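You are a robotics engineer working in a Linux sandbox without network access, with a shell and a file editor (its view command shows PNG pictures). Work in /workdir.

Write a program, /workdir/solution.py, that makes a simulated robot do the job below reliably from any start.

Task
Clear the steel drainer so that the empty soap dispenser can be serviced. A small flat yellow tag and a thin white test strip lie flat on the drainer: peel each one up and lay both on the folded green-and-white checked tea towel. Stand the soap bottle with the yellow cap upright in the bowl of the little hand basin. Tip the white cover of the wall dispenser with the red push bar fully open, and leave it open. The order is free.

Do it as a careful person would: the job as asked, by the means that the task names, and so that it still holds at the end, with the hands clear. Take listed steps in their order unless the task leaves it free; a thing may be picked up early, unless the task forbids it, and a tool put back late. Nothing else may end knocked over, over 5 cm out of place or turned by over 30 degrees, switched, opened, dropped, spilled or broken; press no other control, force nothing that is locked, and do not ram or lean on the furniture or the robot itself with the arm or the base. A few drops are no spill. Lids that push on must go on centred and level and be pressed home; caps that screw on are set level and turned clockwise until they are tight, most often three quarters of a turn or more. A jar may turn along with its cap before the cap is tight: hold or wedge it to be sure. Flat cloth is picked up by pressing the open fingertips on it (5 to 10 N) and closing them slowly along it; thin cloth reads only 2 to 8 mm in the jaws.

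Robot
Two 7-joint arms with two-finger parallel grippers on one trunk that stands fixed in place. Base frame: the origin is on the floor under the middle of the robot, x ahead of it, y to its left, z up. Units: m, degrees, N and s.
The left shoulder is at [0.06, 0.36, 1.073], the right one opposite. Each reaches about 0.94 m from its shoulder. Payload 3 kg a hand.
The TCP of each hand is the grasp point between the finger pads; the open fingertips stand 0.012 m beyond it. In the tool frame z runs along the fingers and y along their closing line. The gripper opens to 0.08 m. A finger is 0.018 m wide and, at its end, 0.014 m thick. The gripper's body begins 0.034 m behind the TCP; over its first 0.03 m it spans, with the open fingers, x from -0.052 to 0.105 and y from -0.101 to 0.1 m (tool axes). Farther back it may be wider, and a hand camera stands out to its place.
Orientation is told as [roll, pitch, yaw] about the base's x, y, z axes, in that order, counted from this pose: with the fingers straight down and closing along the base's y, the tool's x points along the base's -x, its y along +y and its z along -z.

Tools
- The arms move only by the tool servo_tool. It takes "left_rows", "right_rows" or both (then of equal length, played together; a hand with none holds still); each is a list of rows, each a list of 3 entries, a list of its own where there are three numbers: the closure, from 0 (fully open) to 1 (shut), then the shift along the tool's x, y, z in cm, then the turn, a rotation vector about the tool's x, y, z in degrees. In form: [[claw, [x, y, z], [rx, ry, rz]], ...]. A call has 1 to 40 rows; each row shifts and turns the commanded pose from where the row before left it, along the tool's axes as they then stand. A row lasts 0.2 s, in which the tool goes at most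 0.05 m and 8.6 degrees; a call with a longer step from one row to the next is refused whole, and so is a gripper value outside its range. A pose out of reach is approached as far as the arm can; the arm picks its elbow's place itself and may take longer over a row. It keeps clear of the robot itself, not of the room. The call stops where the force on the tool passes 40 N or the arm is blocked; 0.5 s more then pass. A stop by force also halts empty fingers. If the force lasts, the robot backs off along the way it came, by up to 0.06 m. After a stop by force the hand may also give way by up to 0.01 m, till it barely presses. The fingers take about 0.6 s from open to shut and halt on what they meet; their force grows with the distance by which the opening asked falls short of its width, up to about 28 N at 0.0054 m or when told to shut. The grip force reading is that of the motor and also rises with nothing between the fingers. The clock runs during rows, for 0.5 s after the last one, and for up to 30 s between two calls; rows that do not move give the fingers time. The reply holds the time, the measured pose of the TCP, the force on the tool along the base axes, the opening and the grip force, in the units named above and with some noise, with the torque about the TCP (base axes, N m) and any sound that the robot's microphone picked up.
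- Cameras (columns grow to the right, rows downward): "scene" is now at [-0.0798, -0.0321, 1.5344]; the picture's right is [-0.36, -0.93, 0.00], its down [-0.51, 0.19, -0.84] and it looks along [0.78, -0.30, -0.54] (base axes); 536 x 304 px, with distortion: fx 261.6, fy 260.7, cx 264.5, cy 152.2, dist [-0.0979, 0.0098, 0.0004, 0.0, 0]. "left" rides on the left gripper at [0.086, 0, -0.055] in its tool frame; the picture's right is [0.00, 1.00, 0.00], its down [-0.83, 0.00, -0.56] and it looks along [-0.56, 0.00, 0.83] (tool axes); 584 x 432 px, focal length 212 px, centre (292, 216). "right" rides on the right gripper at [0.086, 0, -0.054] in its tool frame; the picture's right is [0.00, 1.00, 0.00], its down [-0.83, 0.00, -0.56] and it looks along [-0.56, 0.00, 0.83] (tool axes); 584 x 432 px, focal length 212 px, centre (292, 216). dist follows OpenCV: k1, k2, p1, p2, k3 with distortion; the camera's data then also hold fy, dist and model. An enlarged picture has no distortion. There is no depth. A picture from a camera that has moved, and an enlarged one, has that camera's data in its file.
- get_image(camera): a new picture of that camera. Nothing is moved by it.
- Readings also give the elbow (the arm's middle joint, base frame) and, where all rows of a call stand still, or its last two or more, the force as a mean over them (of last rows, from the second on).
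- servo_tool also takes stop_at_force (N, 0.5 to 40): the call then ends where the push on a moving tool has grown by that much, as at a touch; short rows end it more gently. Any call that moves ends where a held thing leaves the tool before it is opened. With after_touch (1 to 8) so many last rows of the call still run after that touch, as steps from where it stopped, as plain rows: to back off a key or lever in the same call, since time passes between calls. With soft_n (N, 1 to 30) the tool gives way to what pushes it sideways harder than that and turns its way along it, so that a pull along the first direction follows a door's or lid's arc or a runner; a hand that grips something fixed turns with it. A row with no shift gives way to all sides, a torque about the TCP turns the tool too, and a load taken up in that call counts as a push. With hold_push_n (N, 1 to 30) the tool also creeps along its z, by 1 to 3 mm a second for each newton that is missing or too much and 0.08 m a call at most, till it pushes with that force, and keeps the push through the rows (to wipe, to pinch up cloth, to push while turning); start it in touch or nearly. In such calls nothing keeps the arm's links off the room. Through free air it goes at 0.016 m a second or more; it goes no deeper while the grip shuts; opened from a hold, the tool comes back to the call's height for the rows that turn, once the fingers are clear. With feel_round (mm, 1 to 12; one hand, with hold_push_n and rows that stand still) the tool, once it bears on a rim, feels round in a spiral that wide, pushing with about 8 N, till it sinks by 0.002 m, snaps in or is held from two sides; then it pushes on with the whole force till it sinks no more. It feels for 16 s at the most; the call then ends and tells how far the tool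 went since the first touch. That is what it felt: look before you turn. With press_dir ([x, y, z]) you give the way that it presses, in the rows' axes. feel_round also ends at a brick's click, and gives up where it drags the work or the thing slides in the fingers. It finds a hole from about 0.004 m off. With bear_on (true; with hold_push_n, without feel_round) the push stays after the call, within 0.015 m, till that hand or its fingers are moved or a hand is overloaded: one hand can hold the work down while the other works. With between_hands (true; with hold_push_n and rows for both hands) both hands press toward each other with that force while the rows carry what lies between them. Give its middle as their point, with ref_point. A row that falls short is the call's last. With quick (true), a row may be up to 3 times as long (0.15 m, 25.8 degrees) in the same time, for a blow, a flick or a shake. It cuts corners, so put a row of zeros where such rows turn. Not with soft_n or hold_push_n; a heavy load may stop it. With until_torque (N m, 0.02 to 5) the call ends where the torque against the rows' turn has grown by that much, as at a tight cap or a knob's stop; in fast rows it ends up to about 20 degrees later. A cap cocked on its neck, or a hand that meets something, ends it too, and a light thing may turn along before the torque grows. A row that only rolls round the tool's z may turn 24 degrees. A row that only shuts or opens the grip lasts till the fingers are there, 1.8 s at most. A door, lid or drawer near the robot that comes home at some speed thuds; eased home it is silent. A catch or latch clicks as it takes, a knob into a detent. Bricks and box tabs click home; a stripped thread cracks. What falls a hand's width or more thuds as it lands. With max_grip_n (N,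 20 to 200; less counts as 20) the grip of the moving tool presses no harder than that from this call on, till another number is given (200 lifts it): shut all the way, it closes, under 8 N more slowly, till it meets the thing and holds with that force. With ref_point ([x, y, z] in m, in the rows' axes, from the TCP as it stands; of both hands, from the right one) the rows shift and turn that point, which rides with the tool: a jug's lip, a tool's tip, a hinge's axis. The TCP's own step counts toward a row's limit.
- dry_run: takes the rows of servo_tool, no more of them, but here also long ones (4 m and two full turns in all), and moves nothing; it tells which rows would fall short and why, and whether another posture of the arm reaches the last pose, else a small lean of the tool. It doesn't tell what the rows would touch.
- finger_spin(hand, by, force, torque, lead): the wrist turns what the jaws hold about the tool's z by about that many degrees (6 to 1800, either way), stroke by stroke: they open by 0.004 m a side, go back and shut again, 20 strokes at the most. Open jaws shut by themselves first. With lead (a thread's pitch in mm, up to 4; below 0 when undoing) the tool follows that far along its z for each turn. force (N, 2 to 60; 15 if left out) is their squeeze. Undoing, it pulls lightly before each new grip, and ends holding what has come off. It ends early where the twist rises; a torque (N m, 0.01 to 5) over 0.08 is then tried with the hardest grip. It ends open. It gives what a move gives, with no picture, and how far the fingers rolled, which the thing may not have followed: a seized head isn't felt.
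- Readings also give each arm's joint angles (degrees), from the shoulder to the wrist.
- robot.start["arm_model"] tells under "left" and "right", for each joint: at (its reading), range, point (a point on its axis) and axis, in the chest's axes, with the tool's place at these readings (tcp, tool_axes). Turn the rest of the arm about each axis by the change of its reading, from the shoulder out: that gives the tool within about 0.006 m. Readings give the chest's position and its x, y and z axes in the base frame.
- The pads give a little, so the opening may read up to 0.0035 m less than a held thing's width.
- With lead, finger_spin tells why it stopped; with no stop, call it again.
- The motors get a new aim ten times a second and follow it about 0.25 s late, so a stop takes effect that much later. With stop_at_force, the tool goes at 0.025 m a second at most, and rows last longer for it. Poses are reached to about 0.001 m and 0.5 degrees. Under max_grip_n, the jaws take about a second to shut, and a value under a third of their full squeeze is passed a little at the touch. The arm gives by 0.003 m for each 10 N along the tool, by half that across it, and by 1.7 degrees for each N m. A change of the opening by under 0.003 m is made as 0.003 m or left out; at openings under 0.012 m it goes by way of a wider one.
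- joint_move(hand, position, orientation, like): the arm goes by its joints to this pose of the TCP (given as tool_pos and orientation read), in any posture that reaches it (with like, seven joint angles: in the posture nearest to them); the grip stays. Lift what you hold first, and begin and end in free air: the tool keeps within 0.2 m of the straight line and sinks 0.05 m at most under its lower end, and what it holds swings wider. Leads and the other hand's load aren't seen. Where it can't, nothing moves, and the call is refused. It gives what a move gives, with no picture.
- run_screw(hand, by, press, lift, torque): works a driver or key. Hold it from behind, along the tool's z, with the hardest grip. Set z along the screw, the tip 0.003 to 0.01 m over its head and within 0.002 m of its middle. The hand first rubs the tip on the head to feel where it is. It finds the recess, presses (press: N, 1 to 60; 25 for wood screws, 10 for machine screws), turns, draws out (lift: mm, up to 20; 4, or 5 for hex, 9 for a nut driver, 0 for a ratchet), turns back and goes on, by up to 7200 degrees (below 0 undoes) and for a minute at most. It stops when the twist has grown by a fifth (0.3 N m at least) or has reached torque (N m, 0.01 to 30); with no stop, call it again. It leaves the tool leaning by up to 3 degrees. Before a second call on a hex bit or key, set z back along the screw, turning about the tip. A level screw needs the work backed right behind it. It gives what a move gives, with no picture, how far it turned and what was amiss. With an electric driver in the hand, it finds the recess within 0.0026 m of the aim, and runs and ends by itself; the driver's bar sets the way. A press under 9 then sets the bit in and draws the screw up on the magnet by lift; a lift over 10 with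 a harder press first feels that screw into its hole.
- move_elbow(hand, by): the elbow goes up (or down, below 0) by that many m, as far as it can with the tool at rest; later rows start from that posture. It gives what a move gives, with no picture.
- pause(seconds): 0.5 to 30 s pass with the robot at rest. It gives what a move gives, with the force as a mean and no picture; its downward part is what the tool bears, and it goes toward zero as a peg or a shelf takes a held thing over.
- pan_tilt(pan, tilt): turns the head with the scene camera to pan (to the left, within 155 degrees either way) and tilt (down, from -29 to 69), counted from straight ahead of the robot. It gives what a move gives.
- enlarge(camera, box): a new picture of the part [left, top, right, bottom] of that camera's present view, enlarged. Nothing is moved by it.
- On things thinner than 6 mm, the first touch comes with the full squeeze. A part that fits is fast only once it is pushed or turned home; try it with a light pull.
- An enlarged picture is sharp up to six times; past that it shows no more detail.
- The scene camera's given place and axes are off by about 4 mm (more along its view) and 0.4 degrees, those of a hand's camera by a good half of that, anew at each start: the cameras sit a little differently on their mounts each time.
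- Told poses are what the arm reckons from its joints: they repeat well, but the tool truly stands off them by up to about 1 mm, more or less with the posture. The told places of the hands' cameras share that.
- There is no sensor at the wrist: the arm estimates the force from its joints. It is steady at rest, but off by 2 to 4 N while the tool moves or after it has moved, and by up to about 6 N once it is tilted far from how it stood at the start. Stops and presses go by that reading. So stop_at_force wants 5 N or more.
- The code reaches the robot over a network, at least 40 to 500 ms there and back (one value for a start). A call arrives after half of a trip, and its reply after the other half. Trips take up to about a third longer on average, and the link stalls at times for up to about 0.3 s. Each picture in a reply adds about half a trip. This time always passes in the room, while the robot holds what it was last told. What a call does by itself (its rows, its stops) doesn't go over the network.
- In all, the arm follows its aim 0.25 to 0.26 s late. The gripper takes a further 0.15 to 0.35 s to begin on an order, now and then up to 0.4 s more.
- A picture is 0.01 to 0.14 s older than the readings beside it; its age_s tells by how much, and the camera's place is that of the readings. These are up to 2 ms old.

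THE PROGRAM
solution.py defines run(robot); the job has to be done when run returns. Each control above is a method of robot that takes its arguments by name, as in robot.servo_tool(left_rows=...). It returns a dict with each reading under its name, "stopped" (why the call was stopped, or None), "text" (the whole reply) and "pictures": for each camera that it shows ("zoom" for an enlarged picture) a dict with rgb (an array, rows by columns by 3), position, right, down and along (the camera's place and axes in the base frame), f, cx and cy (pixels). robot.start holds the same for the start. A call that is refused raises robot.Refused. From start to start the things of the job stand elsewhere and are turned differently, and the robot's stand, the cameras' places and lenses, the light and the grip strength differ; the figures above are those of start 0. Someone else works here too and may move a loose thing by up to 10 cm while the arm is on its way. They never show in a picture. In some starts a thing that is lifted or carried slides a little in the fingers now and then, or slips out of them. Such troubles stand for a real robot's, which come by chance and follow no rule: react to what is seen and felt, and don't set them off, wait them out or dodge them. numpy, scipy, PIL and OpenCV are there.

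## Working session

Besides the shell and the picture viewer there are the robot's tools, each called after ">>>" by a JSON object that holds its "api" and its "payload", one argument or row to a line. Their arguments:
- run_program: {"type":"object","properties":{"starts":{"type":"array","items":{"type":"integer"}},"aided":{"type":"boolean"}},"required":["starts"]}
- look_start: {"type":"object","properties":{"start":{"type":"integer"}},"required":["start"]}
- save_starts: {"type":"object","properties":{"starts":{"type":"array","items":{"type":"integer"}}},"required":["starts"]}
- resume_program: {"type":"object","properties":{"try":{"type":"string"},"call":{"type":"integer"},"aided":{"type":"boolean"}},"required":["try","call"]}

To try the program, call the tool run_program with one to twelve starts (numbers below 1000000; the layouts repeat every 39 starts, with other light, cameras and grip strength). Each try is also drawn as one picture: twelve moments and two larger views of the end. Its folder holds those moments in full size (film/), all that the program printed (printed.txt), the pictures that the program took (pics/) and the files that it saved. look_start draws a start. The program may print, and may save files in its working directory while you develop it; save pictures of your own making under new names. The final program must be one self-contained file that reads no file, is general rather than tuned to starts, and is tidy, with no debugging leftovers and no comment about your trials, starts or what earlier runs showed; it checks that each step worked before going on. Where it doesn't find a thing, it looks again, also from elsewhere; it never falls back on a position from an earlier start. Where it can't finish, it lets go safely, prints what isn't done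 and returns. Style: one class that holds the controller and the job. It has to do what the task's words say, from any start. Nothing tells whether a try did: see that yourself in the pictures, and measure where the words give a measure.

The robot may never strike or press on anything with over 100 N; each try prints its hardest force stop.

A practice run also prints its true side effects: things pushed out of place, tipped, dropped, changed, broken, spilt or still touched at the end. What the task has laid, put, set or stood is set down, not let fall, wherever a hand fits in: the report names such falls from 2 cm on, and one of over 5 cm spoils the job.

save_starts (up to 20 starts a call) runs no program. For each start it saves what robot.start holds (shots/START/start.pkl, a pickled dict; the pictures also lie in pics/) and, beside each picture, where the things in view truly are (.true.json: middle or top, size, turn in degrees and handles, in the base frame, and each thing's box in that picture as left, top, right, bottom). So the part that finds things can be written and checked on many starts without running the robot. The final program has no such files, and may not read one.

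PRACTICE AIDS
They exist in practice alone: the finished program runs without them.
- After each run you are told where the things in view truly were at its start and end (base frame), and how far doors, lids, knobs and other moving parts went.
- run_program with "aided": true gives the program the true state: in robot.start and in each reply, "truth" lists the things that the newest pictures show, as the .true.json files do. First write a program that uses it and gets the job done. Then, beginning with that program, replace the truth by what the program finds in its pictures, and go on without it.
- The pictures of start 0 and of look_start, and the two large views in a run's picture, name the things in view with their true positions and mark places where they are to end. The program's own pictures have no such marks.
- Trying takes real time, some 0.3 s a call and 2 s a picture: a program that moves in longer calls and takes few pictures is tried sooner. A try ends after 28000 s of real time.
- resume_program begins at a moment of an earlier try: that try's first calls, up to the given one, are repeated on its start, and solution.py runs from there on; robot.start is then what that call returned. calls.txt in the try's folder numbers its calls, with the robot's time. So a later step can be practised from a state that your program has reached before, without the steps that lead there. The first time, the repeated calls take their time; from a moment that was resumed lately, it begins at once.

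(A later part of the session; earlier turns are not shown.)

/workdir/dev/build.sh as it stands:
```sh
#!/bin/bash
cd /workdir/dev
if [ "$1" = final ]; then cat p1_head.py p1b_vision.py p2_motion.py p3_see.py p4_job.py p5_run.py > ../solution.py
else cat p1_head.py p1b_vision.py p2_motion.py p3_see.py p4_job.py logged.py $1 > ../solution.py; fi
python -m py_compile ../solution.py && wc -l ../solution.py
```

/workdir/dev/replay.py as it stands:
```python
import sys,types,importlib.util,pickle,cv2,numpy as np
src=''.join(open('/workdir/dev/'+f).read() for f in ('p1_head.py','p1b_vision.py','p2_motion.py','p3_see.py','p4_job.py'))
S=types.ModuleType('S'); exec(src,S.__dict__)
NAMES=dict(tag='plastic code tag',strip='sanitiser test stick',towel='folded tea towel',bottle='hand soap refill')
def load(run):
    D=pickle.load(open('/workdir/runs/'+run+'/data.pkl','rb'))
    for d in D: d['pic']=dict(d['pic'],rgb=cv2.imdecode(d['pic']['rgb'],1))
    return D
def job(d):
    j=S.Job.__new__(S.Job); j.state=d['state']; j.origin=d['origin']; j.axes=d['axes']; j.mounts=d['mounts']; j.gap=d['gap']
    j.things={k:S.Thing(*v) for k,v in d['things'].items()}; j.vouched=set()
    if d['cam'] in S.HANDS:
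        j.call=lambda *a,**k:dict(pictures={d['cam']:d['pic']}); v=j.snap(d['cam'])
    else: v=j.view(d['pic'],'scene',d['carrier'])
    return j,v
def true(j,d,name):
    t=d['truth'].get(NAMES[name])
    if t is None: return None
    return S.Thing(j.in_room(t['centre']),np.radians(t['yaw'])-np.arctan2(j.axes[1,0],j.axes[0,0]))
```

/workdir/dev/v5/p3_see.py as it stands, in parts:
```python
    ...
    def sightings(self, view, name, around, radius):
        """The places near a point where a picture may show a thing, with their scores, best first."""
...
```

```bash
cd /workdir/dev; nproc; cat > botstat.py <<'E'
import sys,glob,pickle,numpy as np
from multiprocessing import Pool
from replay import *
def one(run):
    out=[]
    try: D=load(run)
    except Exception as e: return out
    for i,d in enumerate(D):
        asked=[a for a in d.get('asked',[]) if a[0]=='bottle']
        if not asked or 'carrier' not in d and d['cam'] not in S.HANDS: continue
        try: j,v=job(d)
        except Exception as e: continue
        t=true(j,d,'bottle')
        if t is None or d['truth'][NAMES['bottle']].get('tilt',0)>10: continue
        for name,around,radius in asked:
            for s,th in j.sightings(v,name,around,radius)[:3]:
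                e=np.linalg.norm((th.at-t.at)[:2]); dz=abs(th.at[2]+0.072-t.at[2])
                out.append((run,i,d['cam'],float(s),float(e),float(dz),float(th.at[2])))
    return out
if __name__=='__main__':
    runs=[r.split('/')[-2] for r in sorted(glob.glob('/workdir/runs/0[2-6]*/data.pkl'))]
    with Pool(4) as p: R=sum(p.map(one,runs,1),[])
    pickle.dump(R,open('/tmp/botstat.pkl','wb'))
    for cam in ('zoom','hand'):
        X=[r for r in R if (r[2]=='zoom')==(cam=='zoom')]
        T=sorted([r for r in X if r[4]<0.012 and r[5]<0.03],key=lambda r:r[3]); F=sorted([r for r in X if r[4]>0.025],key=lambda r:-r[3])
        print(cam,len(T),len(F)); print(' true',[(r[0][:3]+r[0][9:],r[1],round(r[3],2),round(r[6],2)) for r in T[:16]]); print(' false',[(r[0][:3]+r[0][9:],r[1],round(r[3],2),round(r[4],2),round(r[6],2)) for r in F[:16]])
E
time python botstat.py
```

```text
2
zoom 507 1103
 true [('03137', 6, 0.76, 0.91), ('03037', 6, 0.76, 0.91), ('06537', 23, 0.78, 0.91), ('03037', 23, 0.78, 0.91), ('06537', 6, 0.78, 0.91), ('0296', 12, 0.85, 0.91), ('0472038', 4, 0.89, 0.91), ('0472038', 41, 0.9, 0.91), ('0472037', 4, 0.91, 0.91), ('0289', 12, 0.91, 0.78), ('0452037', 117, 0.92, 0.91), ('0382', 8, 0.92, 0.91), ('0452037', 4, 0.92, 0.91), ('0652038', 5, 0.92, 0.91), ('0289', 38, 0.92, 0.78), ('0289', 24, 0.92, 0.78)]
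 false [('0262', 47, 0.97, 0.03, 0.78), ('0262', 36, 0.97, 0.03, 0.78), ('0262', 27, 0.97, 0.03, 0.78), ('0262', 41, 0.97, 0.03, 0.78), ('0262', 8, 0.96, 0.03, 0.91), ('03133', 5, 0.8, 0.45, 0.91), ('03833', 5, 0.75, 0.45, 0.91), ('03133', 5, 0.75, 0.44, 0.91), ('03833', 5, 0.7, 0.44, 0.91), ('0523921', 5, 0.69, 0.25, 0.91), ('031138', 5, 0.65, 0.24, 0.91), ('03037', 22, 0.63, 0.22, 0.91), ('03037', 24, 0.62, 0.21, 0.91), ('03037', 5, 0.61, 0.22, 0.91), ('03137', 5, 0.6, 0.22, 0.91), ('06537', 22, 0.6, 0.22, 0.91)]
hand 327 366
 true [('0472037', 58, 0.47, 0.91), ('046205', 30, 0.48, 0.91), ('0472037', 58, 0.49, 0.91), ('047309', 53, 0.5, 0.91), ('0472037', 63, 0.51, 0.91), ('0472037', 63, 0.51, 0.91), ('046517', 33, 0.54, 0.91), ('047309', 53, 0.55, 0.91), ('046517', 33, 0.55, 0.91), ('046413', 21, 0.59, 0.91), ('046413', 21, 0.65, 0.91), ('06537', 18, 0.73, 0.91), ('047101', 19, 0.8, 0.91), ('03137', 18, 0.84, 0.91), ('03137', 19, 0.87, 0.91), ('046413', 25, 0.88, 0.91)]
 false [('06537', 18, 0.95, 0.15, 0.91), ('06537', 30, 0.88, 0.19, 0.91), ('046413', 21, 0.86, 0.12, 0.91), ('02728', 10, 0.85, 0.05, 0.78), ('03014', 10, 0.85, 0.05, 0.78), ('03828', 10, 0.84, 0.05, 0.78), ('02814', 10, 0.83, 0.06, 0.78), ('03037', 31, 0.83, 0.05, 0.78), ('02726', 10, 0.81, 0.06, 0.78), ('02811', 13, 0.81, 0.05, 0.78), ('02926', 10, 0.8, 0.06, 0.78), ('0303', 8, 0.79, 0.05, 0.91), ('02728', 8, 0.79, 0.09, 0.91), ('03037', 31, 0.79, 0.05, 0.78), ('03828', 8, 0.79, 0.09, 0.91), ('0472037', 66, 0.79, 0.06, 0.78)]
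real	0m15.395s
user	0m27.606s
sys	0m1.617s
```

```bash
cd /workdir/dev; ./build.sh final; diff ../solution.py final_v5.txt; cp ../solution.py final_v6.txt; mkdir -p v6; cp p*.py v6/; python -m pyflakes ../solution.py 2>/dev/null; awk 'length>120' ../solution.py | wc -l
```

```text
1422 ../solution.py
1064,1073c1064,1067
<         """Lowers the tool gently to a touch, feeling twice if that comes early; gives its height, or None."""
<         def height():
<             return self.pose(hand)[0][2] - pose[0][2]
< 
<         self.servo(hand, [raised(pose, 0.005)], 0.003, stop_at_force=5)
<         before = height()
<         while self.servo(hand, [raised(pose, -0.008)], 0.0008, stop_at_force=5):
<             if height() < 0.003 or before - height() < 0.002:
<                 return height()
<             before = height()
---
>         """Lowers the tool gently to a touch; gives its height over the pose then, or None."""
>         for height, step in ((0.005, 0.003), (-0.008, 0.0008)):
>             if self.servo(hand, [raised(pose, height)], step, stop_at_force=5):
>                 return self.pose(hand)[0][2] - pose[0][2]
0
```

>>> {"api": "run_program", "payload": {
  "starts": [3937,3943,3944,3945,3947,3948,3949,3951,3952,3953,3955,3956]
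}}

```text
start 3937: the program ran to its end; ended at 306 s after 173 calls; force stops 0; side effects: none; picture: runs/066_start3937/film.png
truly, at the start (base frame, m): plastic code tag middle [0.473, -0.227, 0.913], turned -43.0 degrees; folded tea towel middle [0.957, -0.172, 0.92], turned -64.0 degrees; sanitiser test stick middle [0.67, 0.047, 0.914], turned -145.0 degrees; hand soap refill middle [0.652, -0.225, 0.984], turned 108.0 degrees; hand basin top [0.482, -0.675, 0.78], turned -135.0 degrees; hand soap dispenser cover middle [0.616, -0.698, 1.306], turned to 0.0 degrees (shut 0.0, open 85.0)
truly, at the end (base frame, m): plastic code tag middle [0.917, -0.151, 0.93], turned 28.0 degrees; folded tea towel middle [0.957, -0.172, 0.92], turned -64.0 degrees; sanitiser test stick middle [0.962, -0.198, 0.931], turned -157.0 degrees; hand soap refill middle [0.461, -0.692, 0.852], turned 73.0 degrees; hand soap dispenser cover middle [0.588, -0.67, 1.448], turned to 85.0 degrees (shut 0.0, open 85.0); hand soap push bar middle [0.498, -0.579, 1.475], slid to -0.0 (shut 0.0, open 0.012)
truly, parts that move: hand soap dispenser cover turns from 0 (shut) to 85 (open) degrees: 0 at the start, 0 to 85 on the way, 85 at the end; hand soap push bar slides from 0 (shut) to 12 (open) mm: -0 at the start, -0 to -0 on the way, -0 at the end; hand sanitiser dispenser cover turns from 0 (shut) to 85 (open) degrees: 0 at the start, 0 to 0 on the way, 0 at the end; hand sanitiser push bar slides from 0 (shut) to 12 (open) mm: -0 at the start, -0 to -0 on the way, -0 at the end; right door of the right wall cupboard slides from 0 (shut) to 380 (open) mm: 0 at the start, 0 to 0 on the way, 0 at the end
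The job is done.

start 3943: the program ran to its end; ended at 268 s after 168 calls; force stops 0; side effects: none; picture: runs/066_start3943/film.png
truly, at the start (base frame, m): plastic code tag middle [0.554, 0.11, 0.913], turned 29.0 degrees; folded tea towel middle [0.851, -0.212, 0.92], turned -102.0 degrees; sanitiser test stick middle [0.509, -0.082, 0.914], turned 32.0 degrees; hand soap refill middle [0.656, -0.249, 0.984], turned -18.0 degrees; hand basin top [0.482, -0.604, 0.78], turned -135.0 degrees; hand soap dispenser cover middle [0.616, -0.627, 1.306], turned to 0.0 degrees (shut 0.0, open 85.0)
truly, at the end (base frame, m): plastic code tag middle [0.805, -0.221, 0.93], turned 78.0 degrees; folded tea towel middle [0.851, -0.212, 0.92], turned -102.0 degrees; sanitiser test stick middle [0.857, -0.163, 0.931], turned -13.0 degrees; hand soap refill middle [0.462, -0.619, 0.852], turned -54.0 degrees; hand soap dispenser cover middle [0.588, -0.6, 1.448], turned to 85.0 degrees (shut 0.0, open 85.0); hand soap push bar middle [0.498, -0.509, 1.474], slid to -0.0 (shut 0.0, open 0.012)
truly, parts that move: hand soap dispenser cover turns from 0 (shut) to 85 (open) degrees: 0 at the start, 0 to 85 on the way, 85 at the end; hand soap push bar slides from 0 (shut) to 12 (open) mm: -0 at the start, -0 to -0 on the way, -0 at the end; hand sanitiser dispenser cover turns from 0 (shut) to 85 (open) degrees: 0 at the start, 0 to 0 on the way, 0 at the end; hand sanitiser push bar slides from 0 (shut) to 12 (open) mm: -0 at the start, -0 to -0 on the way, -0 at the end; valve plunger slides from 0 (shut) to 5 (open) mm: -0 at the start, -0 to -0 on the way, -0 at the end; right door of the right wall cupboard slides from 0 (shut) to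 380 (open) mm: 0 at the start, 0 to 0 on the way, 0 at the end
The job is done.

start 3944: the program ran to its end; ended at 412 s after 247 calls; force stops 0; side effects: none; picture: runs/066_start3944/film.png
truly, at the start (base frame, m): plastic code tag middle [0.547, -0.231, 0.913], turned 87.0 degrees; folded tea towel middle [0.965, -0.247, 0.92], turned -9.0 degrees; sanitiser test stick middle [0.775, 0.004, 0.914], turned -134.0 degrees; hand soap refill middle [0.806, -0.489, 0.984], turned 44.0 degrees; hand soap dispenser cover middle [0.757, -0.768, 1.306], turned to 0.0 degrees (shut 0.0, open 85.0)
truly, at the end (base frame, m): plastic code tag middle [0.94, -0.285, 0.93], turned 169.0 degrees; folded tea towel middle [0.965, -0.247, 0.92], turned -9.0 degrees; sanitiser test stick middle [0.971, -0.219, 0.931], turned -174.0 degrees; hand soap refill middle [0.602, -0.762, 0.852], turned 9.0 degrees; hand soap dispenser cover middle [0.73, -0.741, 1.448], turned to 85.0 degrees (shut 0.0, open 85.0)
truly, parts that move: hand soap dispenser cover turns from 0 (shut) to 85 (open) degrees: 0 at the start, 0 to 85 on the way, 85 at the end; hand soap push bar slides from 0 (shut) to 12 (open) mm: -0 at the start, -0 to -0 on the way, -0 at the end; hand sanitiser dispenser cover turns from 0 (shut) to 85 (open) degrees: 0 at the start, 0 to 0 on the way, 0 at the end; hand sanitiser push bar slides from 0 (shut) to 12 (open) mm: -0 at the start, -0 to -0 on the way, -0 at the end; valve plunger slides from 0 (shut) to 5 (open) mm: -0 at the start, -0 to -0 on the way, -0 at the end
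Trouble: the tag is not in the fingers.
Trouble: the tag is not in the fingers.
Trouble: the tag is not in the fingers.
The job is done.

start 3945: the program ran to its end; ended at 259 s after 166 calls; force stops 0; side effects: none; picture: runs/066_start3945/film.png
truly, at the start (base frame, m): plastic code tag middle [0.788, -0.054, 0.913], turned 90.0 degrees; folded tea towel middle [0.881, 0.327, 0.92], turned 86.0 degrees; sanitiser test stick middle [0.626, 0.18, 0.914], turned 42.0 degrees; hand soap refill middle [0.683, 0.034, 0.984], turned 34.0 degrees; hand basin top [0.623, -0.463, 0.78], turned -135.0 degrees; hand soap dispenser cover middle [0.757, -0.486, 1.306], turned to 0.0 degrees (shut 0.0, open 85.0)
truly, at the end (base frame, m): plastic code tag middle [0.855, 0.307, 0.93], turned 99.0 degrees; folded tea towel middle [0.881, 0.326, 0.92], turned 86.0 degrees; sanitiser test stick middle [0.892, 0.37, 0.931], turned 12.0 degrees; hand soap refill middle [0.602, -0.479, 0.852], turned 5.0 degrees; hand soap dispenser cover middle [0.73, -0.458, 1.448], turned to 85.0 degrees (shut 0.0, open 85.0); hand soap push bar middle [0.639, -0.367, 1.475], slid to -0.0 (shut 0.0, open 0.012)
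truly, parts that move: hand soap dispenser cover turns from 0 (shut) to 85 (open) degrees: 0 at the start, 0 to 85 on the way, 85 at the end; hand soap push bar slides from 0 (shut) to 12 (open) mm: -0 at the start, -0 to -0 on the way, -0 at the end; hand sanitiser dispenser cover turns from 0 (shut) to 85 (open) degrees: 0 at the start, 0 to 0 on the way, 0 at the end; hand sanitiser push bar slides from 0 (shut) to 12 (open) mm: -0 at the start, -0 to -0 on the way, -0 at the end
The job is done.

start 3947: the program ran to its end; ended at 259 s after 177 calls; force stops 0; side effects: none; picture: runs/066_start3947/film.png
truly, at the start (base frame, m): plastic code tag middle [0.489, -0.092, 0.913], turned -79.0 degrees; folded tea towel middle [0.703, -0.24, 0.92], turned -124.0 degrees; sanitiser test stick middle [0.467, 0.049, 0.914], turned -147.0 degrees; hand soap refill middle [0.529, -0.291, 0.984], turned -138.0 degrees; hand basin top [0.411, -0.605, 0.78], turned -135.0 degrees; hand soap dispenser cover middle [0.545, -0.627, 1.306], turned to 0.0 degrees (shut 0.0, open 85.0)
truly, at the end (base frame, m): plastic code tag middle [0.661, -0.231, 0.93], turned -111.0 degrees; folded tea towel middle [0.702, -0.24, 0.92], turned -124.0 degrees; sanitiser test stick middle [0.712, -0.248, 0.931], turned -94.0 degrees; hand soap refill middle [0.391, -0.619, 0.852], turned -172.0 degrees; hand basin top [0.411, -0.605, 0.78], turned -135.0 degrees; hand soap dispenser cover middle [0.518, -0.6, 1.448], turned to 85.0 degrees (shut 0.0, open 85.0); hand soap push bar middle [0.427, -0.509, 1.475], slid to -0.0 (shut 0.0, open 0.012)
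truly, parts that move: hand soap dispenser cover turns from 0 (shut) to 85 (open) degrees: 0 at the start, 0 to 85 on the way, 85 at the end; hand soap push bar slides from 0 (shut) to 12 (open) mm: -0 at the start, -0 to -0 on the way, -0 at the end; hand sanitiser dispenser cover turns from 0 (shut) to 85 (open) degrees: 0 at the start, 0 to 0 on the way, 0 at the end; hand sanitiser push bar slides from 0 (shut) to 12 (open) mm: -0 at the start, -0 to -0 on the way, -0 at the end; right door of the right wall cupboard slides from 0 (shut) to 380 (open) mm: 0 at the start, 0 to 0 on the way, 0 at the end
The job is done.

start 3948: the program ran to its end; ended at 359 s after 232 calls; force stops 0; side effects: none; picture: runs/066_start3948/film.png
truly, at the start (base frame, m): plastic code tag middle [0.533, 0.31, 0.913], turned 153.0 degrees; folded tea towel middle [0.629, 0.779, 0.92], turned -139.0 degrees; sanitiser test stick middle [0.397, 0.373, 0.914], turned 116.0 degrees; hand soap refill middle [0.534, 0.578, 0.984], turned 22.0 degrees; hand soap dispenser cover middle [0.879, 0.092, 1.306], turned to 0.0 degrees (shut 0.0, open 85.0); upper linen drawer middle [0.623, -0.59, 1.074], slid to 0.0 (shut 0.0, open 0.336); hand sanitiser push bar middle [0.841, -0.086, 1.18], slid to -0.0 (shut 0.0, open 0.012); hand sanitiser dispenser cover middle [0.879, -0.086, 1.306], turned to 0.0 degrees (shut 0.0, open 85.0)
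truly, at the end (base frame, m): plastic code tag middle [0.63, 0.753, 0.93], turned -156.0 degrees; folded tea towel middle [0.629, 0.779, 0.92], turned -139.0 degrees; sanitiser test stick middle [0.611, 0.809, 0.931], turned -173.0 degrees; hand soap refill middle [0.762, -0.011, 0.852], turned -11.0 degrees; hand soap dispenser cover middle [0.84, 0.092, 1.448], turned to 85.0 degrees (shut 0.0, open 85.0); upper linen drawer middle [0.623, -0.59, 1.074], slid to 0.0 (shut 0.0, open 0.336)
truly, parts that move: hand soap dispenser cover turns from 0 (shut) to 85 (open) degrees: 0 at the start, 0 to 85 on the way, 85 at the end; upper linen drawer slides from 0 (shut) to 336 (open) mm: 0 at the start, 0 to 0 on the way, 0 at the end; hand sanitiser push bar slides from 0 (shut) to 12 (open) mm: -0 at the start, -0 to -0 on the way, -0 at the end; hand sanitiser dispenser cover turns from 0 (shut) to 85 (open) degrees: 0 at the start, 0 to 0 on the way, 0 at the end; hand soap push bar slides from 0 (shut) to 12 (open) mm: -0 at the start, -0 to -0 on the way, -0 at the end; right door of the right wall cupboard slides from 0 (shut) to 380 (open) mm: 0 at the start, 0 to 0 on the way, 0 at the end
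Trouble: the tag is not in the fingers.
Trouble: the tag is not in the fingers.
The job is done.

start 3949: the program ran to its end; ended at 606 s after 449 calls; force stops 0; side effects: code tag was dropped, not set down; plastic code tag was let fall 17 cm into its place; picture: runs/066_start3949/film.png
truly, at the start (base frame, m): plastic code tag middle [0.321, -0.002, 0.913], turned -65.0 degrees; folded tea towel middle [0.514, 0.377, 0.92], turned 124.0 degrees; sanitiser test stick middle [0.402, 0.056, 0.914], turned -108.0 degrees; hand soap refill middle [0.649, 0.022, 0.984], turned -7.0 degrees; hand soap dispenser cover middle [0.879, -0.308, 1.306], turned to 0.0 degrees (shut 0.0, open 85.0)
truly, at the end (base frame, m): plastic code tag middle [0.468, 0.4, 0.949], turned -120.0 degrees; folded tea towel middle [0.514, 0.38, 0.92], turned 124.0 degrees; sanitiser test stick middle [0.537, 0.368, 0.931], turned -115.0 degrees; hand soap refill middle [0.766, -0.413, 0.852], turned -42.0 degrees; hand soap dispenser cover middle [0.84, -0.308, 1.448], turned to 85.0 degrees (shut 0.0, open 85.0); hand soap push bar middle [0.712, -0.308, 1.475], slid to -0.0 (shut 0.0, open 0.012)
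truly, parts that move: hand soap dispenser cover turns from 0 (shut) to 85 (open) degrees: 0 at the start, 0 to 85 on the way, 85 at the end; hand soap push bar slides from 0 (shut) to 12 (open) mm: -0 at the start, -0 to -0 on the way, -0 at the end; hand sanitiser dispenser cover turns from 0 (shut) to 85 (open) degrees: 0 at the start, 0 to 0 on the way, 0 at the end; hand sanitiser push bar slides from 0 (shut) to 12 (open) mm: -0 at the start, -0 to -0 on the way, -0 at the end; sink tap spout turns from 0 (shut) to 88 (open) degrees: 0 at the start, 0 to 0 on the way, 0 at the end
Trouble: the tag is not in the fingers.
Trouble: the tag is not in the fingers.
Trouble: the fingers did not get down beside the tag.
Trouble: the hand does not see the tag where it was.
Trouble: the hand does not see the tag where it was.
Trouble: the tag is not in the fingers.
Trouble: the tag is nowhere to be seen.
Trouble: the tag is nowhere to be seen.
Not done: lay the tag on the towel.

start 3951: the program ran to its end; ended at 303 s after 188 calls; force stops 0; side effects: none; picture: runs/066_start3951/film.png
truly, at the start (base frame, m): plastic code tag middle [0.66, 0.079, 0.913], turned -9.0 degrees; folded tea towel middle [0.514, 0.538, 0.92], turned -33.0 degrees; sanitiser test stick middle [0.447, 0.277, 0.914], turned 109.0 degrees; hand soap refill middle [0.592, 0.203, 0.984], turned 29.0 degrees; hand soap dispenser cover middle [0.929, -0.158, 1.306], turned to 0.0 degrees (shut 0.0, open 85.0)
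truly, at the end (base frame, m): plastic code tag middle [0.511, 0.493, 0.93], turned -18.0 degrees; folded tea towel middle [0.514, 0.538, 0.92], turned -33.0 degrees; sanitiser test stick middle [0.517, 0.549, 0.931], turned 174.0 degrees; hand soap refill middle [0.817, -0.264, 0.852], turned -5.0 degrees; hand soap dispenser cover middle [0.89, -0.158, 1.448], turned to 85.0 degrees (shut 0.0, open 85.0); hand soap push bar middle [0.762, -0.158, 1.474], slid to -0.0 (shut 0.0, open 0.012)
truly, parts that move: hand soap dispenser cover turns from 0 (shut) to 85 (open) degrees: 0 at the start, 0 to 85 on the way, 85 at the end; hand soap push bar slides from 0 (shut) to 12 (open) mm: -0 at the start, -0 to -0 on the way, -0 at the end; hand sanitiser dispenser cover turns from 0 (shut) to 85 (open) degrees: 0 at the start, 0 to 0 on the way, 0 at the end; hand sanitiser push bar slides from 0 (shut) to 12 (open) mm: -0 at the start, -0 to -0 on the way, -0 at the end
Trouble: the hand does not see the strip where it was.
The job is done.

start 3952: the program ran to its end; ended at 323 s after 188 calls; force stops 0; side effects: none; picture: runs/066_start3952/film.png
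truly, at the start (base frame, m): plastic code tag middle [0.359, 0.038, 0.913], turned 55.0 degrees; folded tea towel middle [0.672, 0.322, 0.92], turned -2.0 degrees; sanitiser test stick middle [0.346, 0.31, 0.914], turned 179.0 degrees; hand soap refill middle [0.607, 0.134, 0.984], turned 35.0 degrees; hand basin top [0.768, -0.287, 0.78], turned -90.0 degrees; hand soap dispenser cover middle [0.879, -0.208, 1.306], turned to 0.0 degrees (shut 0.0, open 85.0); right door of the right wall cupboard middle [0.574, 0.303, 1.834], slid to 0.0 (shut 0.0, open 0.38)
truly, at the end (base frame, m): plastic code tag middle [0.644, 0.336, 0.93], turned 72.0 degrees; folded tea towel middle [0.672, 0.322, 0.92], turned -2.0 degrees; sanitiser test stick middle [0.695, 0.311, 0.931], turned -125.0 degrees; hand soap refill middle [0.768, -0.313, 0.852], turned 8.0 degrees; hand soap dispenser cover middle [0.84, -0.208, 1.448], turned to 85.0 degrees (shut 0.0, open 85.0); hand soap push bar middle [0.712, -0.208, 1.475], slid to -0.0 (shut 0.0, open 0.012)
truly, parts that move: hand soap dispenser cover turns from 0 (shut) to 85 (open) degrees: 0 at the start, 0 to 85 on the way, 85 at the end; right door of the right wall cupboard slides from 0 (shut) to 380 (open) mm: 0 at the start, 0 to 0 on the way, 0 at the end; hand soap push bar slides from 0 (shut) to 12 (open) mm: -0 at the start, -0 to -0 on the way, -0 at the end; hand sanitiser dispenser cover turns from 0 (shut) to 85 (open) degrees: 0 at the start, 0 to 0 on the way, 0 at the end; hand sanitiser push bar slides from 0 (shut) to 12 (open) mm: -0 at the start, -0 to -0 on the way, -0 at the end; towel dispenser cover turns from 0 (shut) to 54 (open) degrees: 0 at the start, 0 to 0 on the way, 0 at the end
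Trouble: the tag is not in the fingers.
Trouble: the tag is not in the fingers.
The job is done.

start 3953: the program ran to its end; ended at 305 s after 186 calls; force stops 0; side effects: none; picture: runs/066_start3953/film.png
truly, at the start (base frame, m): plastic code tag middle [0.836, 0.014, 0.913], turned 142.0 degrees; folded tea towel middle [0.893, 0.269, 0.92], turned 60.0 degrees; sanitiser test stick middle [0.709, 0.021, 0.914], turned 98.0 degrees; hand soap refill middle [0.89, -0.156, 0.984], turned 149.0 degrees; hand basin top [0.623, -0.463, 0.78], turned -135.0 degrees; hand soap dispenser cover middle [0.757, -0.486, 1.306], turned to 0.0 degrees (shut 0.0, open 85.0)
truly, at the end (base frame, m): plastic code tag middle [0.867, 0.244, 0.93], turned 150.0 degrees; folded tea towel middle [0.893, 0.269, 0.92], turned 60.0 degrees; sanitiser test stick middle [0.914, 0.281, 0.931], turned 119.0 degrees; hand soap refill middle [0.608, -0.482, 0.852], turned 113.0 degrees; hand soap dispenser cover middle [0.73, -0.458, 1.448], turned to 85.0 degrees (shut 0.0, open 85.0); hand soap push bar middle [0.639, -0.367, 1.475], slid to -0.0 (shut 0.0, open 0.012)
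truly, parts that move: hand soap dispenser cover turns from 0 (shut) to 85 (open) degrees: 0 at the start, 0 to 85 on the way, 85 at the end; hand soap push bar slides from 0 (shut) to 12 (open) mm: -0 at the start, -0 to -0 on the way, -0 at the end; hand sanitiser dispenser cover turns from 0 (shut) to 85 (open) degrees: 0 at the start, 0 to 0 on the way, 0 at the end; hand sanitiser push bar slides from 0 (shut) to 12 (open) mm: -0 at the start, -0 to -0 on the way, -0 at the end
The job is done.

start 3955: the program ran to its end; ended at 335 s after 200 calls; force stops 0; side effects: none; picture: runs/066_start3955/film.png
truly, at the start (base frame, m): plastic code tag middle [0.338, -0.089, 0.913], turned 145.0 degrees; folded tea towel middle [0.768, -0.093, 0.92], turned -157.0 degrees; sanitiser test stick middle [0.52, 0.143, 0.914], turned -137.0 degrees; hand soap refill middle [0.562, -0.032, 0.984], turned -94.0 degrees; hand basin top [0.411, -0.604, 0.78], turned -135.0 degrees; hand soap dispenser cover middle [0.545, -0.627, 1.306], turned to 0.0 degrees (shut 0.0, open 85.0)
truly, at the end (base frame, m): plastic code tag middle [0.744, -0.114, 0.93], turned 125.0 degrees; folded tea towel middle [0.768, -0.093, 0.92], turned -157.0 degrees; sanitiser test stick middle [0.749, -0.042, 0.931], turned -158.0 degrees; hand soap refill middle [0.39, -0.62, 0.852], turned -123.0 degrees; hand soap dispenser cover middle [0.518, -0.6, 1.448], turned to 85.0 degrees (shut 0.0, open 85.0); hand soap push bar middle [0.427, -0.509, 1.475], slid to -0.0 (shut 0.0, open 0.012)
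truly, parts that move: hand soap dispenser cover turns from 0 (shut) to 85 (open) degrees: 0 at the start, 0 to 85 on the way, 85 at the end; hand soap push bar slides from 0 (shut) to 12 (open) mm: -0 at the start, -0 to -0 on the way, -0 at the end; hand sanitiser dispenser cover turns from 0 (shut) to 85 (open) degrees: 0 at the start, 0 to 0 on the way, 0 at the end; hand sanitiser push bar slides from 0 (shut) to 12 (open) mm: -0 at the start, -0 to -0 on the way, -0 at the end
Trouble: the tag is not in the fingers.
The job is done.

start 3956: the program ran to its end; ended at 324 s after 209 calls; force stops 0; side effects: none; picture: runs/066_start3956/film.png
truly, at the start (base frame, m): plastic code tag middle [0.057, 0.775, 0.913], turned -6.0 degrees; folded tea towel middle [0.259, 1.055, 0.92], turned 91.0 degrees; sanitiser test stick middle [0.11, 0.627, 0.914], turned 151.0 degrees; hand soap refill middle [0.306, 0.759, 0.984], turned -127.0 degrees; hand basin top [0.746, 0.623, 0.78], turned -45.0 degrees; hand soap dispenser cover middle [0.768, 0.757, 1.306], turned to 0.0 degrees (shut 0.0, open 85.0); right door of the right wall cupboard middle [0.192, 0.902, 1.834], slid to 0.0 (shut 0.0, open 0.38)
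truly, at the end (base frame, m): plastic code tag middle [0.266, 1.02, 0.93], turned -2.0 degrees; folded tea towel middle [0.259, 1.055, 0.92], turned 91.0 degrees; sanitiser test stick middle [0.269, 1.079, 0.931], turned -151.0 degrees; hand soap refill middle [0.761, 0.603, 0.852], turned -162.0 degrees; hand soap dispenser cover middle [0.741, 0.73, 1.448], turned to 85.0 degrees (shut 0.0, open 85.0)
truly, parts that move: hand soap dispenser cover turns from 0 (shut) to 85 (open) degrees: 0 at the start, 0 to 85 on the way, 85 at the end; right door of the right wall cupboard slides from 0 (shut) to 380 (open) mm: 0 at the start, 0 to 0 on the way, 0 at the end; hand soap push bar slides from 0 (shut) to 12 (open) mm: -0 at the start, -0 to -0 on the way, -0 at the end; hand sanitiser dispenser cover turns from 0 (shut) to 85 (open) degrees: 0 at the start, 0 to 0 on the way, 0 at the end; hand sanitiser push bar slides from 0 (shut) to 12 (open) mm: -0 at the start, -0 to -0 on the way, -0 at the end
Trouble: the tag is not in the fingers.
The job is done.
```

```bash
cd /workdir; cat > dev/seq.py <<'E'
import sys,glob,re
for r in sorted(sum((glob.glob('/workdir/runs/'+a+'*') for a in sys.argv[1:]),[])):
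    pr=open(r+'/printed.txt').read()
    if 'is not in the fingers' not in pr: continue
    C=[l.split() for l in open(r+'/calls.txt')]; out=[]
    for i,c in enumerate(C):
        if c[3]=='pause':
            k=i-1
            while C[k][3] in('servo_tool','get_image'): k-=1
            out.append('%s:'%c[0]+' '.join('I' if C[m][3]=='get_image' else '%.1f'%(float(C[m][1])-float(C[m-1][1])) for m in range(k+1,i)))
    print(r.split('/')[-1],re.findall(r'the (\w+) is not in',pr)); [print('    ',o) for o in out]
E
python dev/seq.py 048 049 050 051 062 065 066
```

```text
048_start2049 ['bottle', 'bottle']
     42:1.5 I 1.9 I 1.6 2.2 2.0 1.8
     78:1.7 I 1.8 I 1.6 1.9 2.2 2.0 2.1
048_start2052 ['tag']
     70:1.5 I 1.4 I 1.3 1.9 1.9 2.2 1.1 3.3
     136:1.5 I 1.7 I
048_start2056 ['tag', 'tag', 'tag']
     81:1.1 I 1.5 I 1.2 1.8 1.8 2.0 1.1 1.3
     114:1.4 I 1.3 I 1.2 1.8 1.7 2.0 1.0 2.4
     146:1.7 I 1.4 I 1.2 1.8 1.7 2.1 1.1 2.1
049_start2039 ['tag']
     100:1.3 I 1.2 I 1.1 1.7 1.7 1.8 1.0 2.9
049_start2043 ['bottle']
     40:1.6 I 1.6 I 1.3 1.8 1.8 1.6
049_start2059 ['tag']
     129:1.7 I 1.4 I 1.3 1.9 2.0 2.0 1.1 2.1
049_start2063 ['tag']
     78:1.0 I 1.3 I 1.1 1.8 1.8 1.9 1.0 3.7
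050_start3901 ['bottle', 'bottle']
     45:1.8 I 1.7 I 1.6 1.9 1.9 1.9 2.9
     178:1.7 I 1.7 I 1.6 1.8 2.0 1.8
050_start3904 ['tag']
     77:1.4 I 1.6 I 1.4 2.1 2.2 2.1 1.4 3.2
050_start3909 ['bottle']
     40:2.1 I 1.5 I 1.2 1.8 1.9 1.8
     42:
050_start3910 ['tag']
     70:1.8 I 1.8 I 1.6 2.2 2.0 2.0 1.5 4.9
050_start3912 ['bottle', 'tag']
     40:2.1 I 1.5 I 1.4 1.7 2.0 1.8 2.7
     109:1.6 I 1.5 I 1.3 2.0 2.1 2.5 1.1 4.4
051_start3920 ['tag', 'tag', 'tag']
     71:1.8 I 1.3 I 1.1 1.7 1.6 1.5 1.0
     103:1.4 I 1.2 I 1.3 1.7 1.8 1.9 1.0 3.9
     138:1.8 I 1.3 I 1.0 1.8 1.9 1.9 1.0 1.5
062_start3950 ['bottle']
     53:1.6 I 1.6 I 1.3 2.0 1.8 1.8 8.3
062_start3962 ['tag']
     47:1.4 I 1.6 I 1.3 1.7 1.8 1.7 8.9 8.9 0.9 2.2
     84:1.6 I 1.6 I 1.4 2.0 2.7 2.1 1.1 1.6
065_start3962 ['tag']
     80:1.5 I 1.6 I 1.4 1.9 2.9 1.7 1.5
066_start3944 ['tag', 'tag', 'tag']
     71:1.7 I 1.6 I 1.4 2.0 2.9 2.3 1.5
     99:1.9 I 1.8 I 1.4 2.3 2.7 2.1 1.2 1.7
     127:2.6 I 1.8 I 1.4 2.1 2.9 2.1 1.3 1.5
066_start3948 ['tag', 'tag']
     74:1.1 I 1.4 I 1.2 1.9 2.5 2.0 1.3
     103:1.4 I 1.4 I 1.4 1.8 2.1 2.0 1.3
066_start3949 ['tag', 'tag', 'tag']
     70:1.2 I 1.3 I 1.1 1.8 2.5 2.0 1.0 4.1
     119:1.0 I 1.3 I 1.2 2.1 2.4 1.7 0.9
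     157:2.2 I 1.3 I 1.1 2.1 1.7
     211:2.6 I
     261:1.1 I 1.5 I 1.2 1.6 1.8 2.6 1.6 I
     304:1.4 I 1.4 I 1.1 1.8 2.4 1.6 1.0
     344:1.0 I
     398:1.0 I
066_start3952 ['tag', 'tag']
     70:1.6 I 1.6 I 1.5 2.0 2.8 2.1 1.4
     101:1.7 I 1.6 I 1.5 2.0 2.3 2.1 1.4 5.2
066_start3955 ['tag']
     85:1.6 I 1.5 I 1.4 1.9 2.4 2.0 1.2
066_start3956 ['tag']
     82:2.3 I 1.2 I 1.1 1.8 2.5 1.9 1.0 2.6
```

View /workdir/runs/066_start3949/film.png

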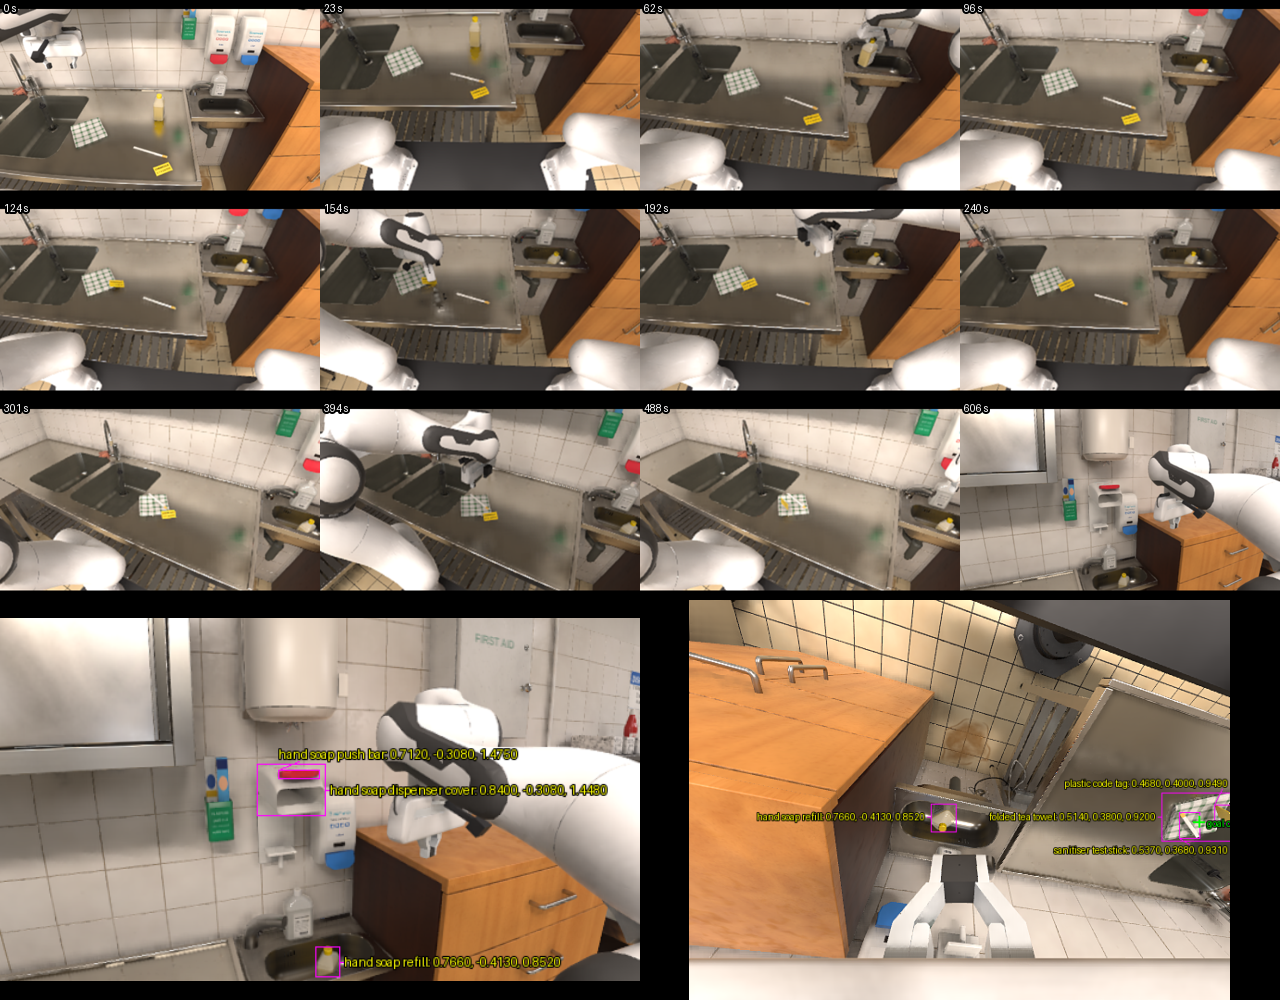

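```bash
cd /workdir; awk '/=== WORK tag/{n++} n>=1&&n<=2' runs/065_start3962/log.txt | grep -A7 -B2 "^TOUCH" | grep -v "joint\|see #" | cut -c1-200 | head -40; grep -n "SIZES = " -A4 dev/p1_head.py; grep -n "def tips_below" -A6 dev/p*.py; cat dev/taggrip.py | head -40
```

```text
  t129.8 servo l [-0.4734  0.2754  0.929 ] q [-18, -10, 32, 152, 9, 37, 13] F [ 0.3 -0.5 -0.5] g 0.056 0.0 clr 0.039
  t132.7 servo l [-0.4729  0.2749  0.9247] q [-18, -9, 32, 153, 8, 35, 13] F [ 0.3 -0.4 -0.2] g 0.056 0.0 clr 0.034 stopped in row 10 (left hand): the force on the tool changed..
TOUCH 0.0006999999999999229
  t134.4 servo l [-0.4729  0.2748  0.9247] q [-18, -10, 32, 153, 8, 35, 13] F [0.2 0.2 0.5] g 0.0388 40.0 clr 0.035
  t135.9 servo l [-0.4727  0.2765  0.959 ] q [-16, -14, 30, 151, 11, 42, 10] F [ 1.   0.2 -1. ] g 0.0 22.0 clr 0.068 stopped in row 2 (left hand): the held thing left the tool; the commanded pose is n
TROUBLE the tag is not in the fingers
=== END tag real 52 {'tag': 0, 'strip': 0, 'towel': 0, 'bottle': 0, 'fallen bottle': 0}
  t138.4 servo l [-0.4727  0.2763  0.9735] q [-16, -16, 30, 150, 12, 45, 10] F [-0.5  0.2  0.2] g 0.0 22.5 clr 0.083 stopped in row 1 (left hand): the held thing left the tool; the commanded pose is n
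--
  t175.7 servo l [-0.4735  0.2775  0.9284] q [5, -9, 8, 153, 2, 36, -164] F [-0.1  1.6  1.2] g 0.0556 0.0 clr 0.039
  t178.3 servo l [-0.4735  0.2774  0.9243] q [5, -8, 8, 153, 2, 35, -163] F [-1.1  0.3  3.4] g 0.0556 0.2 clr 0.035 stopped in row 10 (left hand): the force on the tool changed..
TOUCH 0.00029999999999996696
  t180.4 servo l [-0.4734  0.2774  0.9243] q [5, -8, 8, 153, 2, 35, -163] F [-0.5  0.7  0.5] g 0.0388 40.3 clr 0.035
  t181.6 servo l [-0.4738  0.2762  0.9588] q [5, -13, 8, 152, 3, 42, -163] F [-0.7  0.4 -0.5] g 0.04 0.5 clr 0.069
  t186.7 servo l [-0.167   0.563   0.9591] q [-13, 40, -3, 76, 2, 64, -187] F [-1.2  0.7  0. ] g 0.0388 40.4 clr 0.070
PLAN left cost 0.16 0.0s
  t188.3 servo l [-0.1747  0.5601  0.9588] q [-13, 39, -3, 79, 2, 63, -189] F [ 0.4 -0.   0.5] g 0.0388 40.0 clr 0.077
  t190.1 servo l [-0.1747  0.5608  0.9457] q [-14, 39, -2, 79, 2, 61, -190] F [-0.7  1.  -0.1] g 0.0388 40.0 clr 0.065
  t193.3 servo l [-0.1746  0.5612  0.941 ] q [-14, 40, -2, 80, 2, 61, -189] F [-1.3  1.1 -0.4] g 0.0388 39.7 clr 0.061 stopped in row 12 (left hand): the force on the tool changed..
TOUCH -1.1102230246251565e-16
  t194.8 servo l [-0.1746  0.5612  0.941 ] q [-14, 40, -2, 80, 2, 61, -189] F [-1.2  0.6 -1. ] g 0.0496 0.1 clr 0.061
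  t197.0 servo l [-0.1751  0.5605  1.0413] q [-14, 35, -2, 73, 1, 72, -189] F [-0.4 -0.1 -0.3] g 0.0496 0.0 clr 0.078
=== END tag real 113 {'tag': 0, 'strip': 0, 'towel': 0, 'bottle': 0, 'fallen bottle': 0}
--
  t238.2 servo l [-0.3901  0.3125  0.9288] q [8, 3, -1, 139, 0, 39, -90] F [-1.1  0.2 -0.5] g 0.0256 0.1 clr 0.048
  t240.8 servo l [-0.3901  0.3123  0.9244] q [8, 3, -1, 139, 0, 38, -90] F [-0.6  1.1 -0.1] g 0.0256 0.1 clr 0.045 stopped in row 9 (left hand): the force on the tool changed ..
TOUCH 0.00039999999999995595
  t242.3 servo l [-0.3901  0.3123  0.9245] q [8, 3, -1, 139, 0, 38, -91] F [-1.8 -1.   0.3] g 0.0088 39.9 clr 0.045
  t243.5 servo l [-0.39    0.3123  0.9591] q [8, -1, -1, 137, 0, 43, -90] F [-0.4  1.4  0.9] g 0.0088 39.7 clr 0.079
  t248.2 servo l [-0.1752  0.6196  0.9579] q [-9, 43, -15, 72, 11, 66, -46] F [ 0.   1.  -0.5] g 0.0088 39.7 clr 0.078
PLAN left cost 0.40 0.1s
  t249.8 servo l [-0.1738  0.6177  0.9605] q [-10, 44, -14, 71, 11, 67, -49] F [ 0.3 -0.6  0.8] g 0.0088 39.8 clr 0.081
  t251.5 servo l [-0.176   0.6175  0.9446] q [-10, 44, -14, 74, 11, 64, -50] F [-0.7  1.8 -0.6] g 0.0088 39.6 clr 0.064
  t254.3 servo l [-0.1747  0.6179  0.9411] q [-10, 44, -14, 73, 11, 64, -50] F [-0.9 -0.2  0.2] g 0.0088 39.8 clr 0.060 stopped in row 10 (left hand): the force on the tool changed..
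TOUCH 9.999999999998899e-05
  t255.9 servo l [-0.1747  0.6179  0.9411] q [-10, 44, -14, 73, 11, 64, -50] F [ 0.3 -0.9  1.2] g 0.0196 0.0 clr 0.060
  t257.9 servo l [-0.1748  0.6169  1.0408] q [-10, 40, -14, 65, 9, 76, -49] F [-0.5 -0.5  0.4] g 0.0196 0.1 clr 0.125
=== END strip real 120 {'tag': 0, 'strip': 0, 'towel': 0, 'bottle': 0, 'fallen bottle': 0}
95:SIZES = {"towel": (0.152, 0.152, 0.017), "bottle": (0.081, 0.055, 0.144), FALLEN: (0.144, 0.081, 0.055),
96-         "tag": (0.07, 0.04, 0.002), "strip": (0.16, 0.01, 0.004)}
97-CAP_WIDTH, CAP_HEIGHT = 0.028, 0.017
98-# the bottle's cross sections: how far from its middle, width, thickness, radius of the corners
99-BODY = ((-0.072, 0.077, 0.051, 0.01), (0.035, 0.081, 0.055, 0.01), (0.056, 0.028, 0.028, 0.014))
dev/p1_head.py:175:def tips_below(lean):
dev/p1_head.py-176-    """How far the lowest edge of leaning fingers is under the TCP."""
dev/p1_head.py-177-    return TIP * np.cos(lean) + FINGER_HALF_WIDTH * abs(np.sin(lean))
dev/p1_head.py-178-
dev/p1_head.py-179-
dev/p1_head.py-180-def lean_cost(lean):
dev/p1_head.py-181-    """Upright fingers grip best; the greatest lean is only for the edge of the reach."""
import glob,re,sys
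rows=[]
for f in sorted(glob.glob('/workdir/runs/*/log.txt')):
    L=open(f).read().split('=== WORK ')
    for w in L:
        if not w.startswith('tag'): continue
        ls=[l for l in w.split('=== END')[0].split('\n')]
        g=[(l,re.search(r' g (0\.0\d+) ([1-9]\d\.\d)',l)) for l in ls if l.startswith('  t')]
        g=[(l,m) for l,m in g if m and 0.03<float(m[1])<0.045]
        if not g: continue
        z=float(re.search(r'\[(.*?)\]',g[0][0])[1].split()[2])
        touch=[l for l in ls if l.startswith('TOUCH')]
        rows.append(('left the tool' in w.split('=== END')[0],f.split('/')[-2],z,g[0][1][1],g[min(2,len(g)-1)][1][1],g[0][1][2],(touch or [''])[0][6:12]))
for r in sorted(rows): print(*r)
```

```bash
cd /workdir; python - <<'E'
import glob,cv2,numpy as np
fs=[f for f in sorted(glob.glob('/workdir/runs/066_start3949/pics/*.png')) if ('left' in f or 'right' in f)]
print([f.split('/')[-1][:5] for f in fs])
fs=[f for f in fs if int(f.split('/')[-1][:3])>100][:20]
ims=[]
for f in fs:
    im=cv2.resize(cv2.imread(f)[40:380,90:494],(303,255),interpolation=cv2.INTER_AREA); cv2.putText(im,f.split('/')[-1],(3,16),0,0.6,(0,255,255),2); ims.append(im)
while len(ims)%5: ims.append(0*ims[0])
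cv2.imwrite('/workdir/view/d.png',np.vstack([np.hstack(ims[i:i+5]) for i in range(0,len(ims),5)]))
E
```

```text
['000_l', '000_r', '014_r', '035_r', '037_r', '053_r', '075_l', '077_l', '113_l', '115_l', '117_l', '120_l', '123_l', '125_l', '127_l', '129_l', '132_l', '134_l', '163_r', '172_l', '178_l', '180_l', '205_l', '207_l', '215_l', '222_l', '242_r', '267_l', '272_l', '287_r', '289_r', '296_r', '320_l', '328_l', '334_l', '336_l', '360_r', '369_l', '377_l', '383_l', '411_r', '419_l', '429_r', '440_l', '468_r', '477_r']
```

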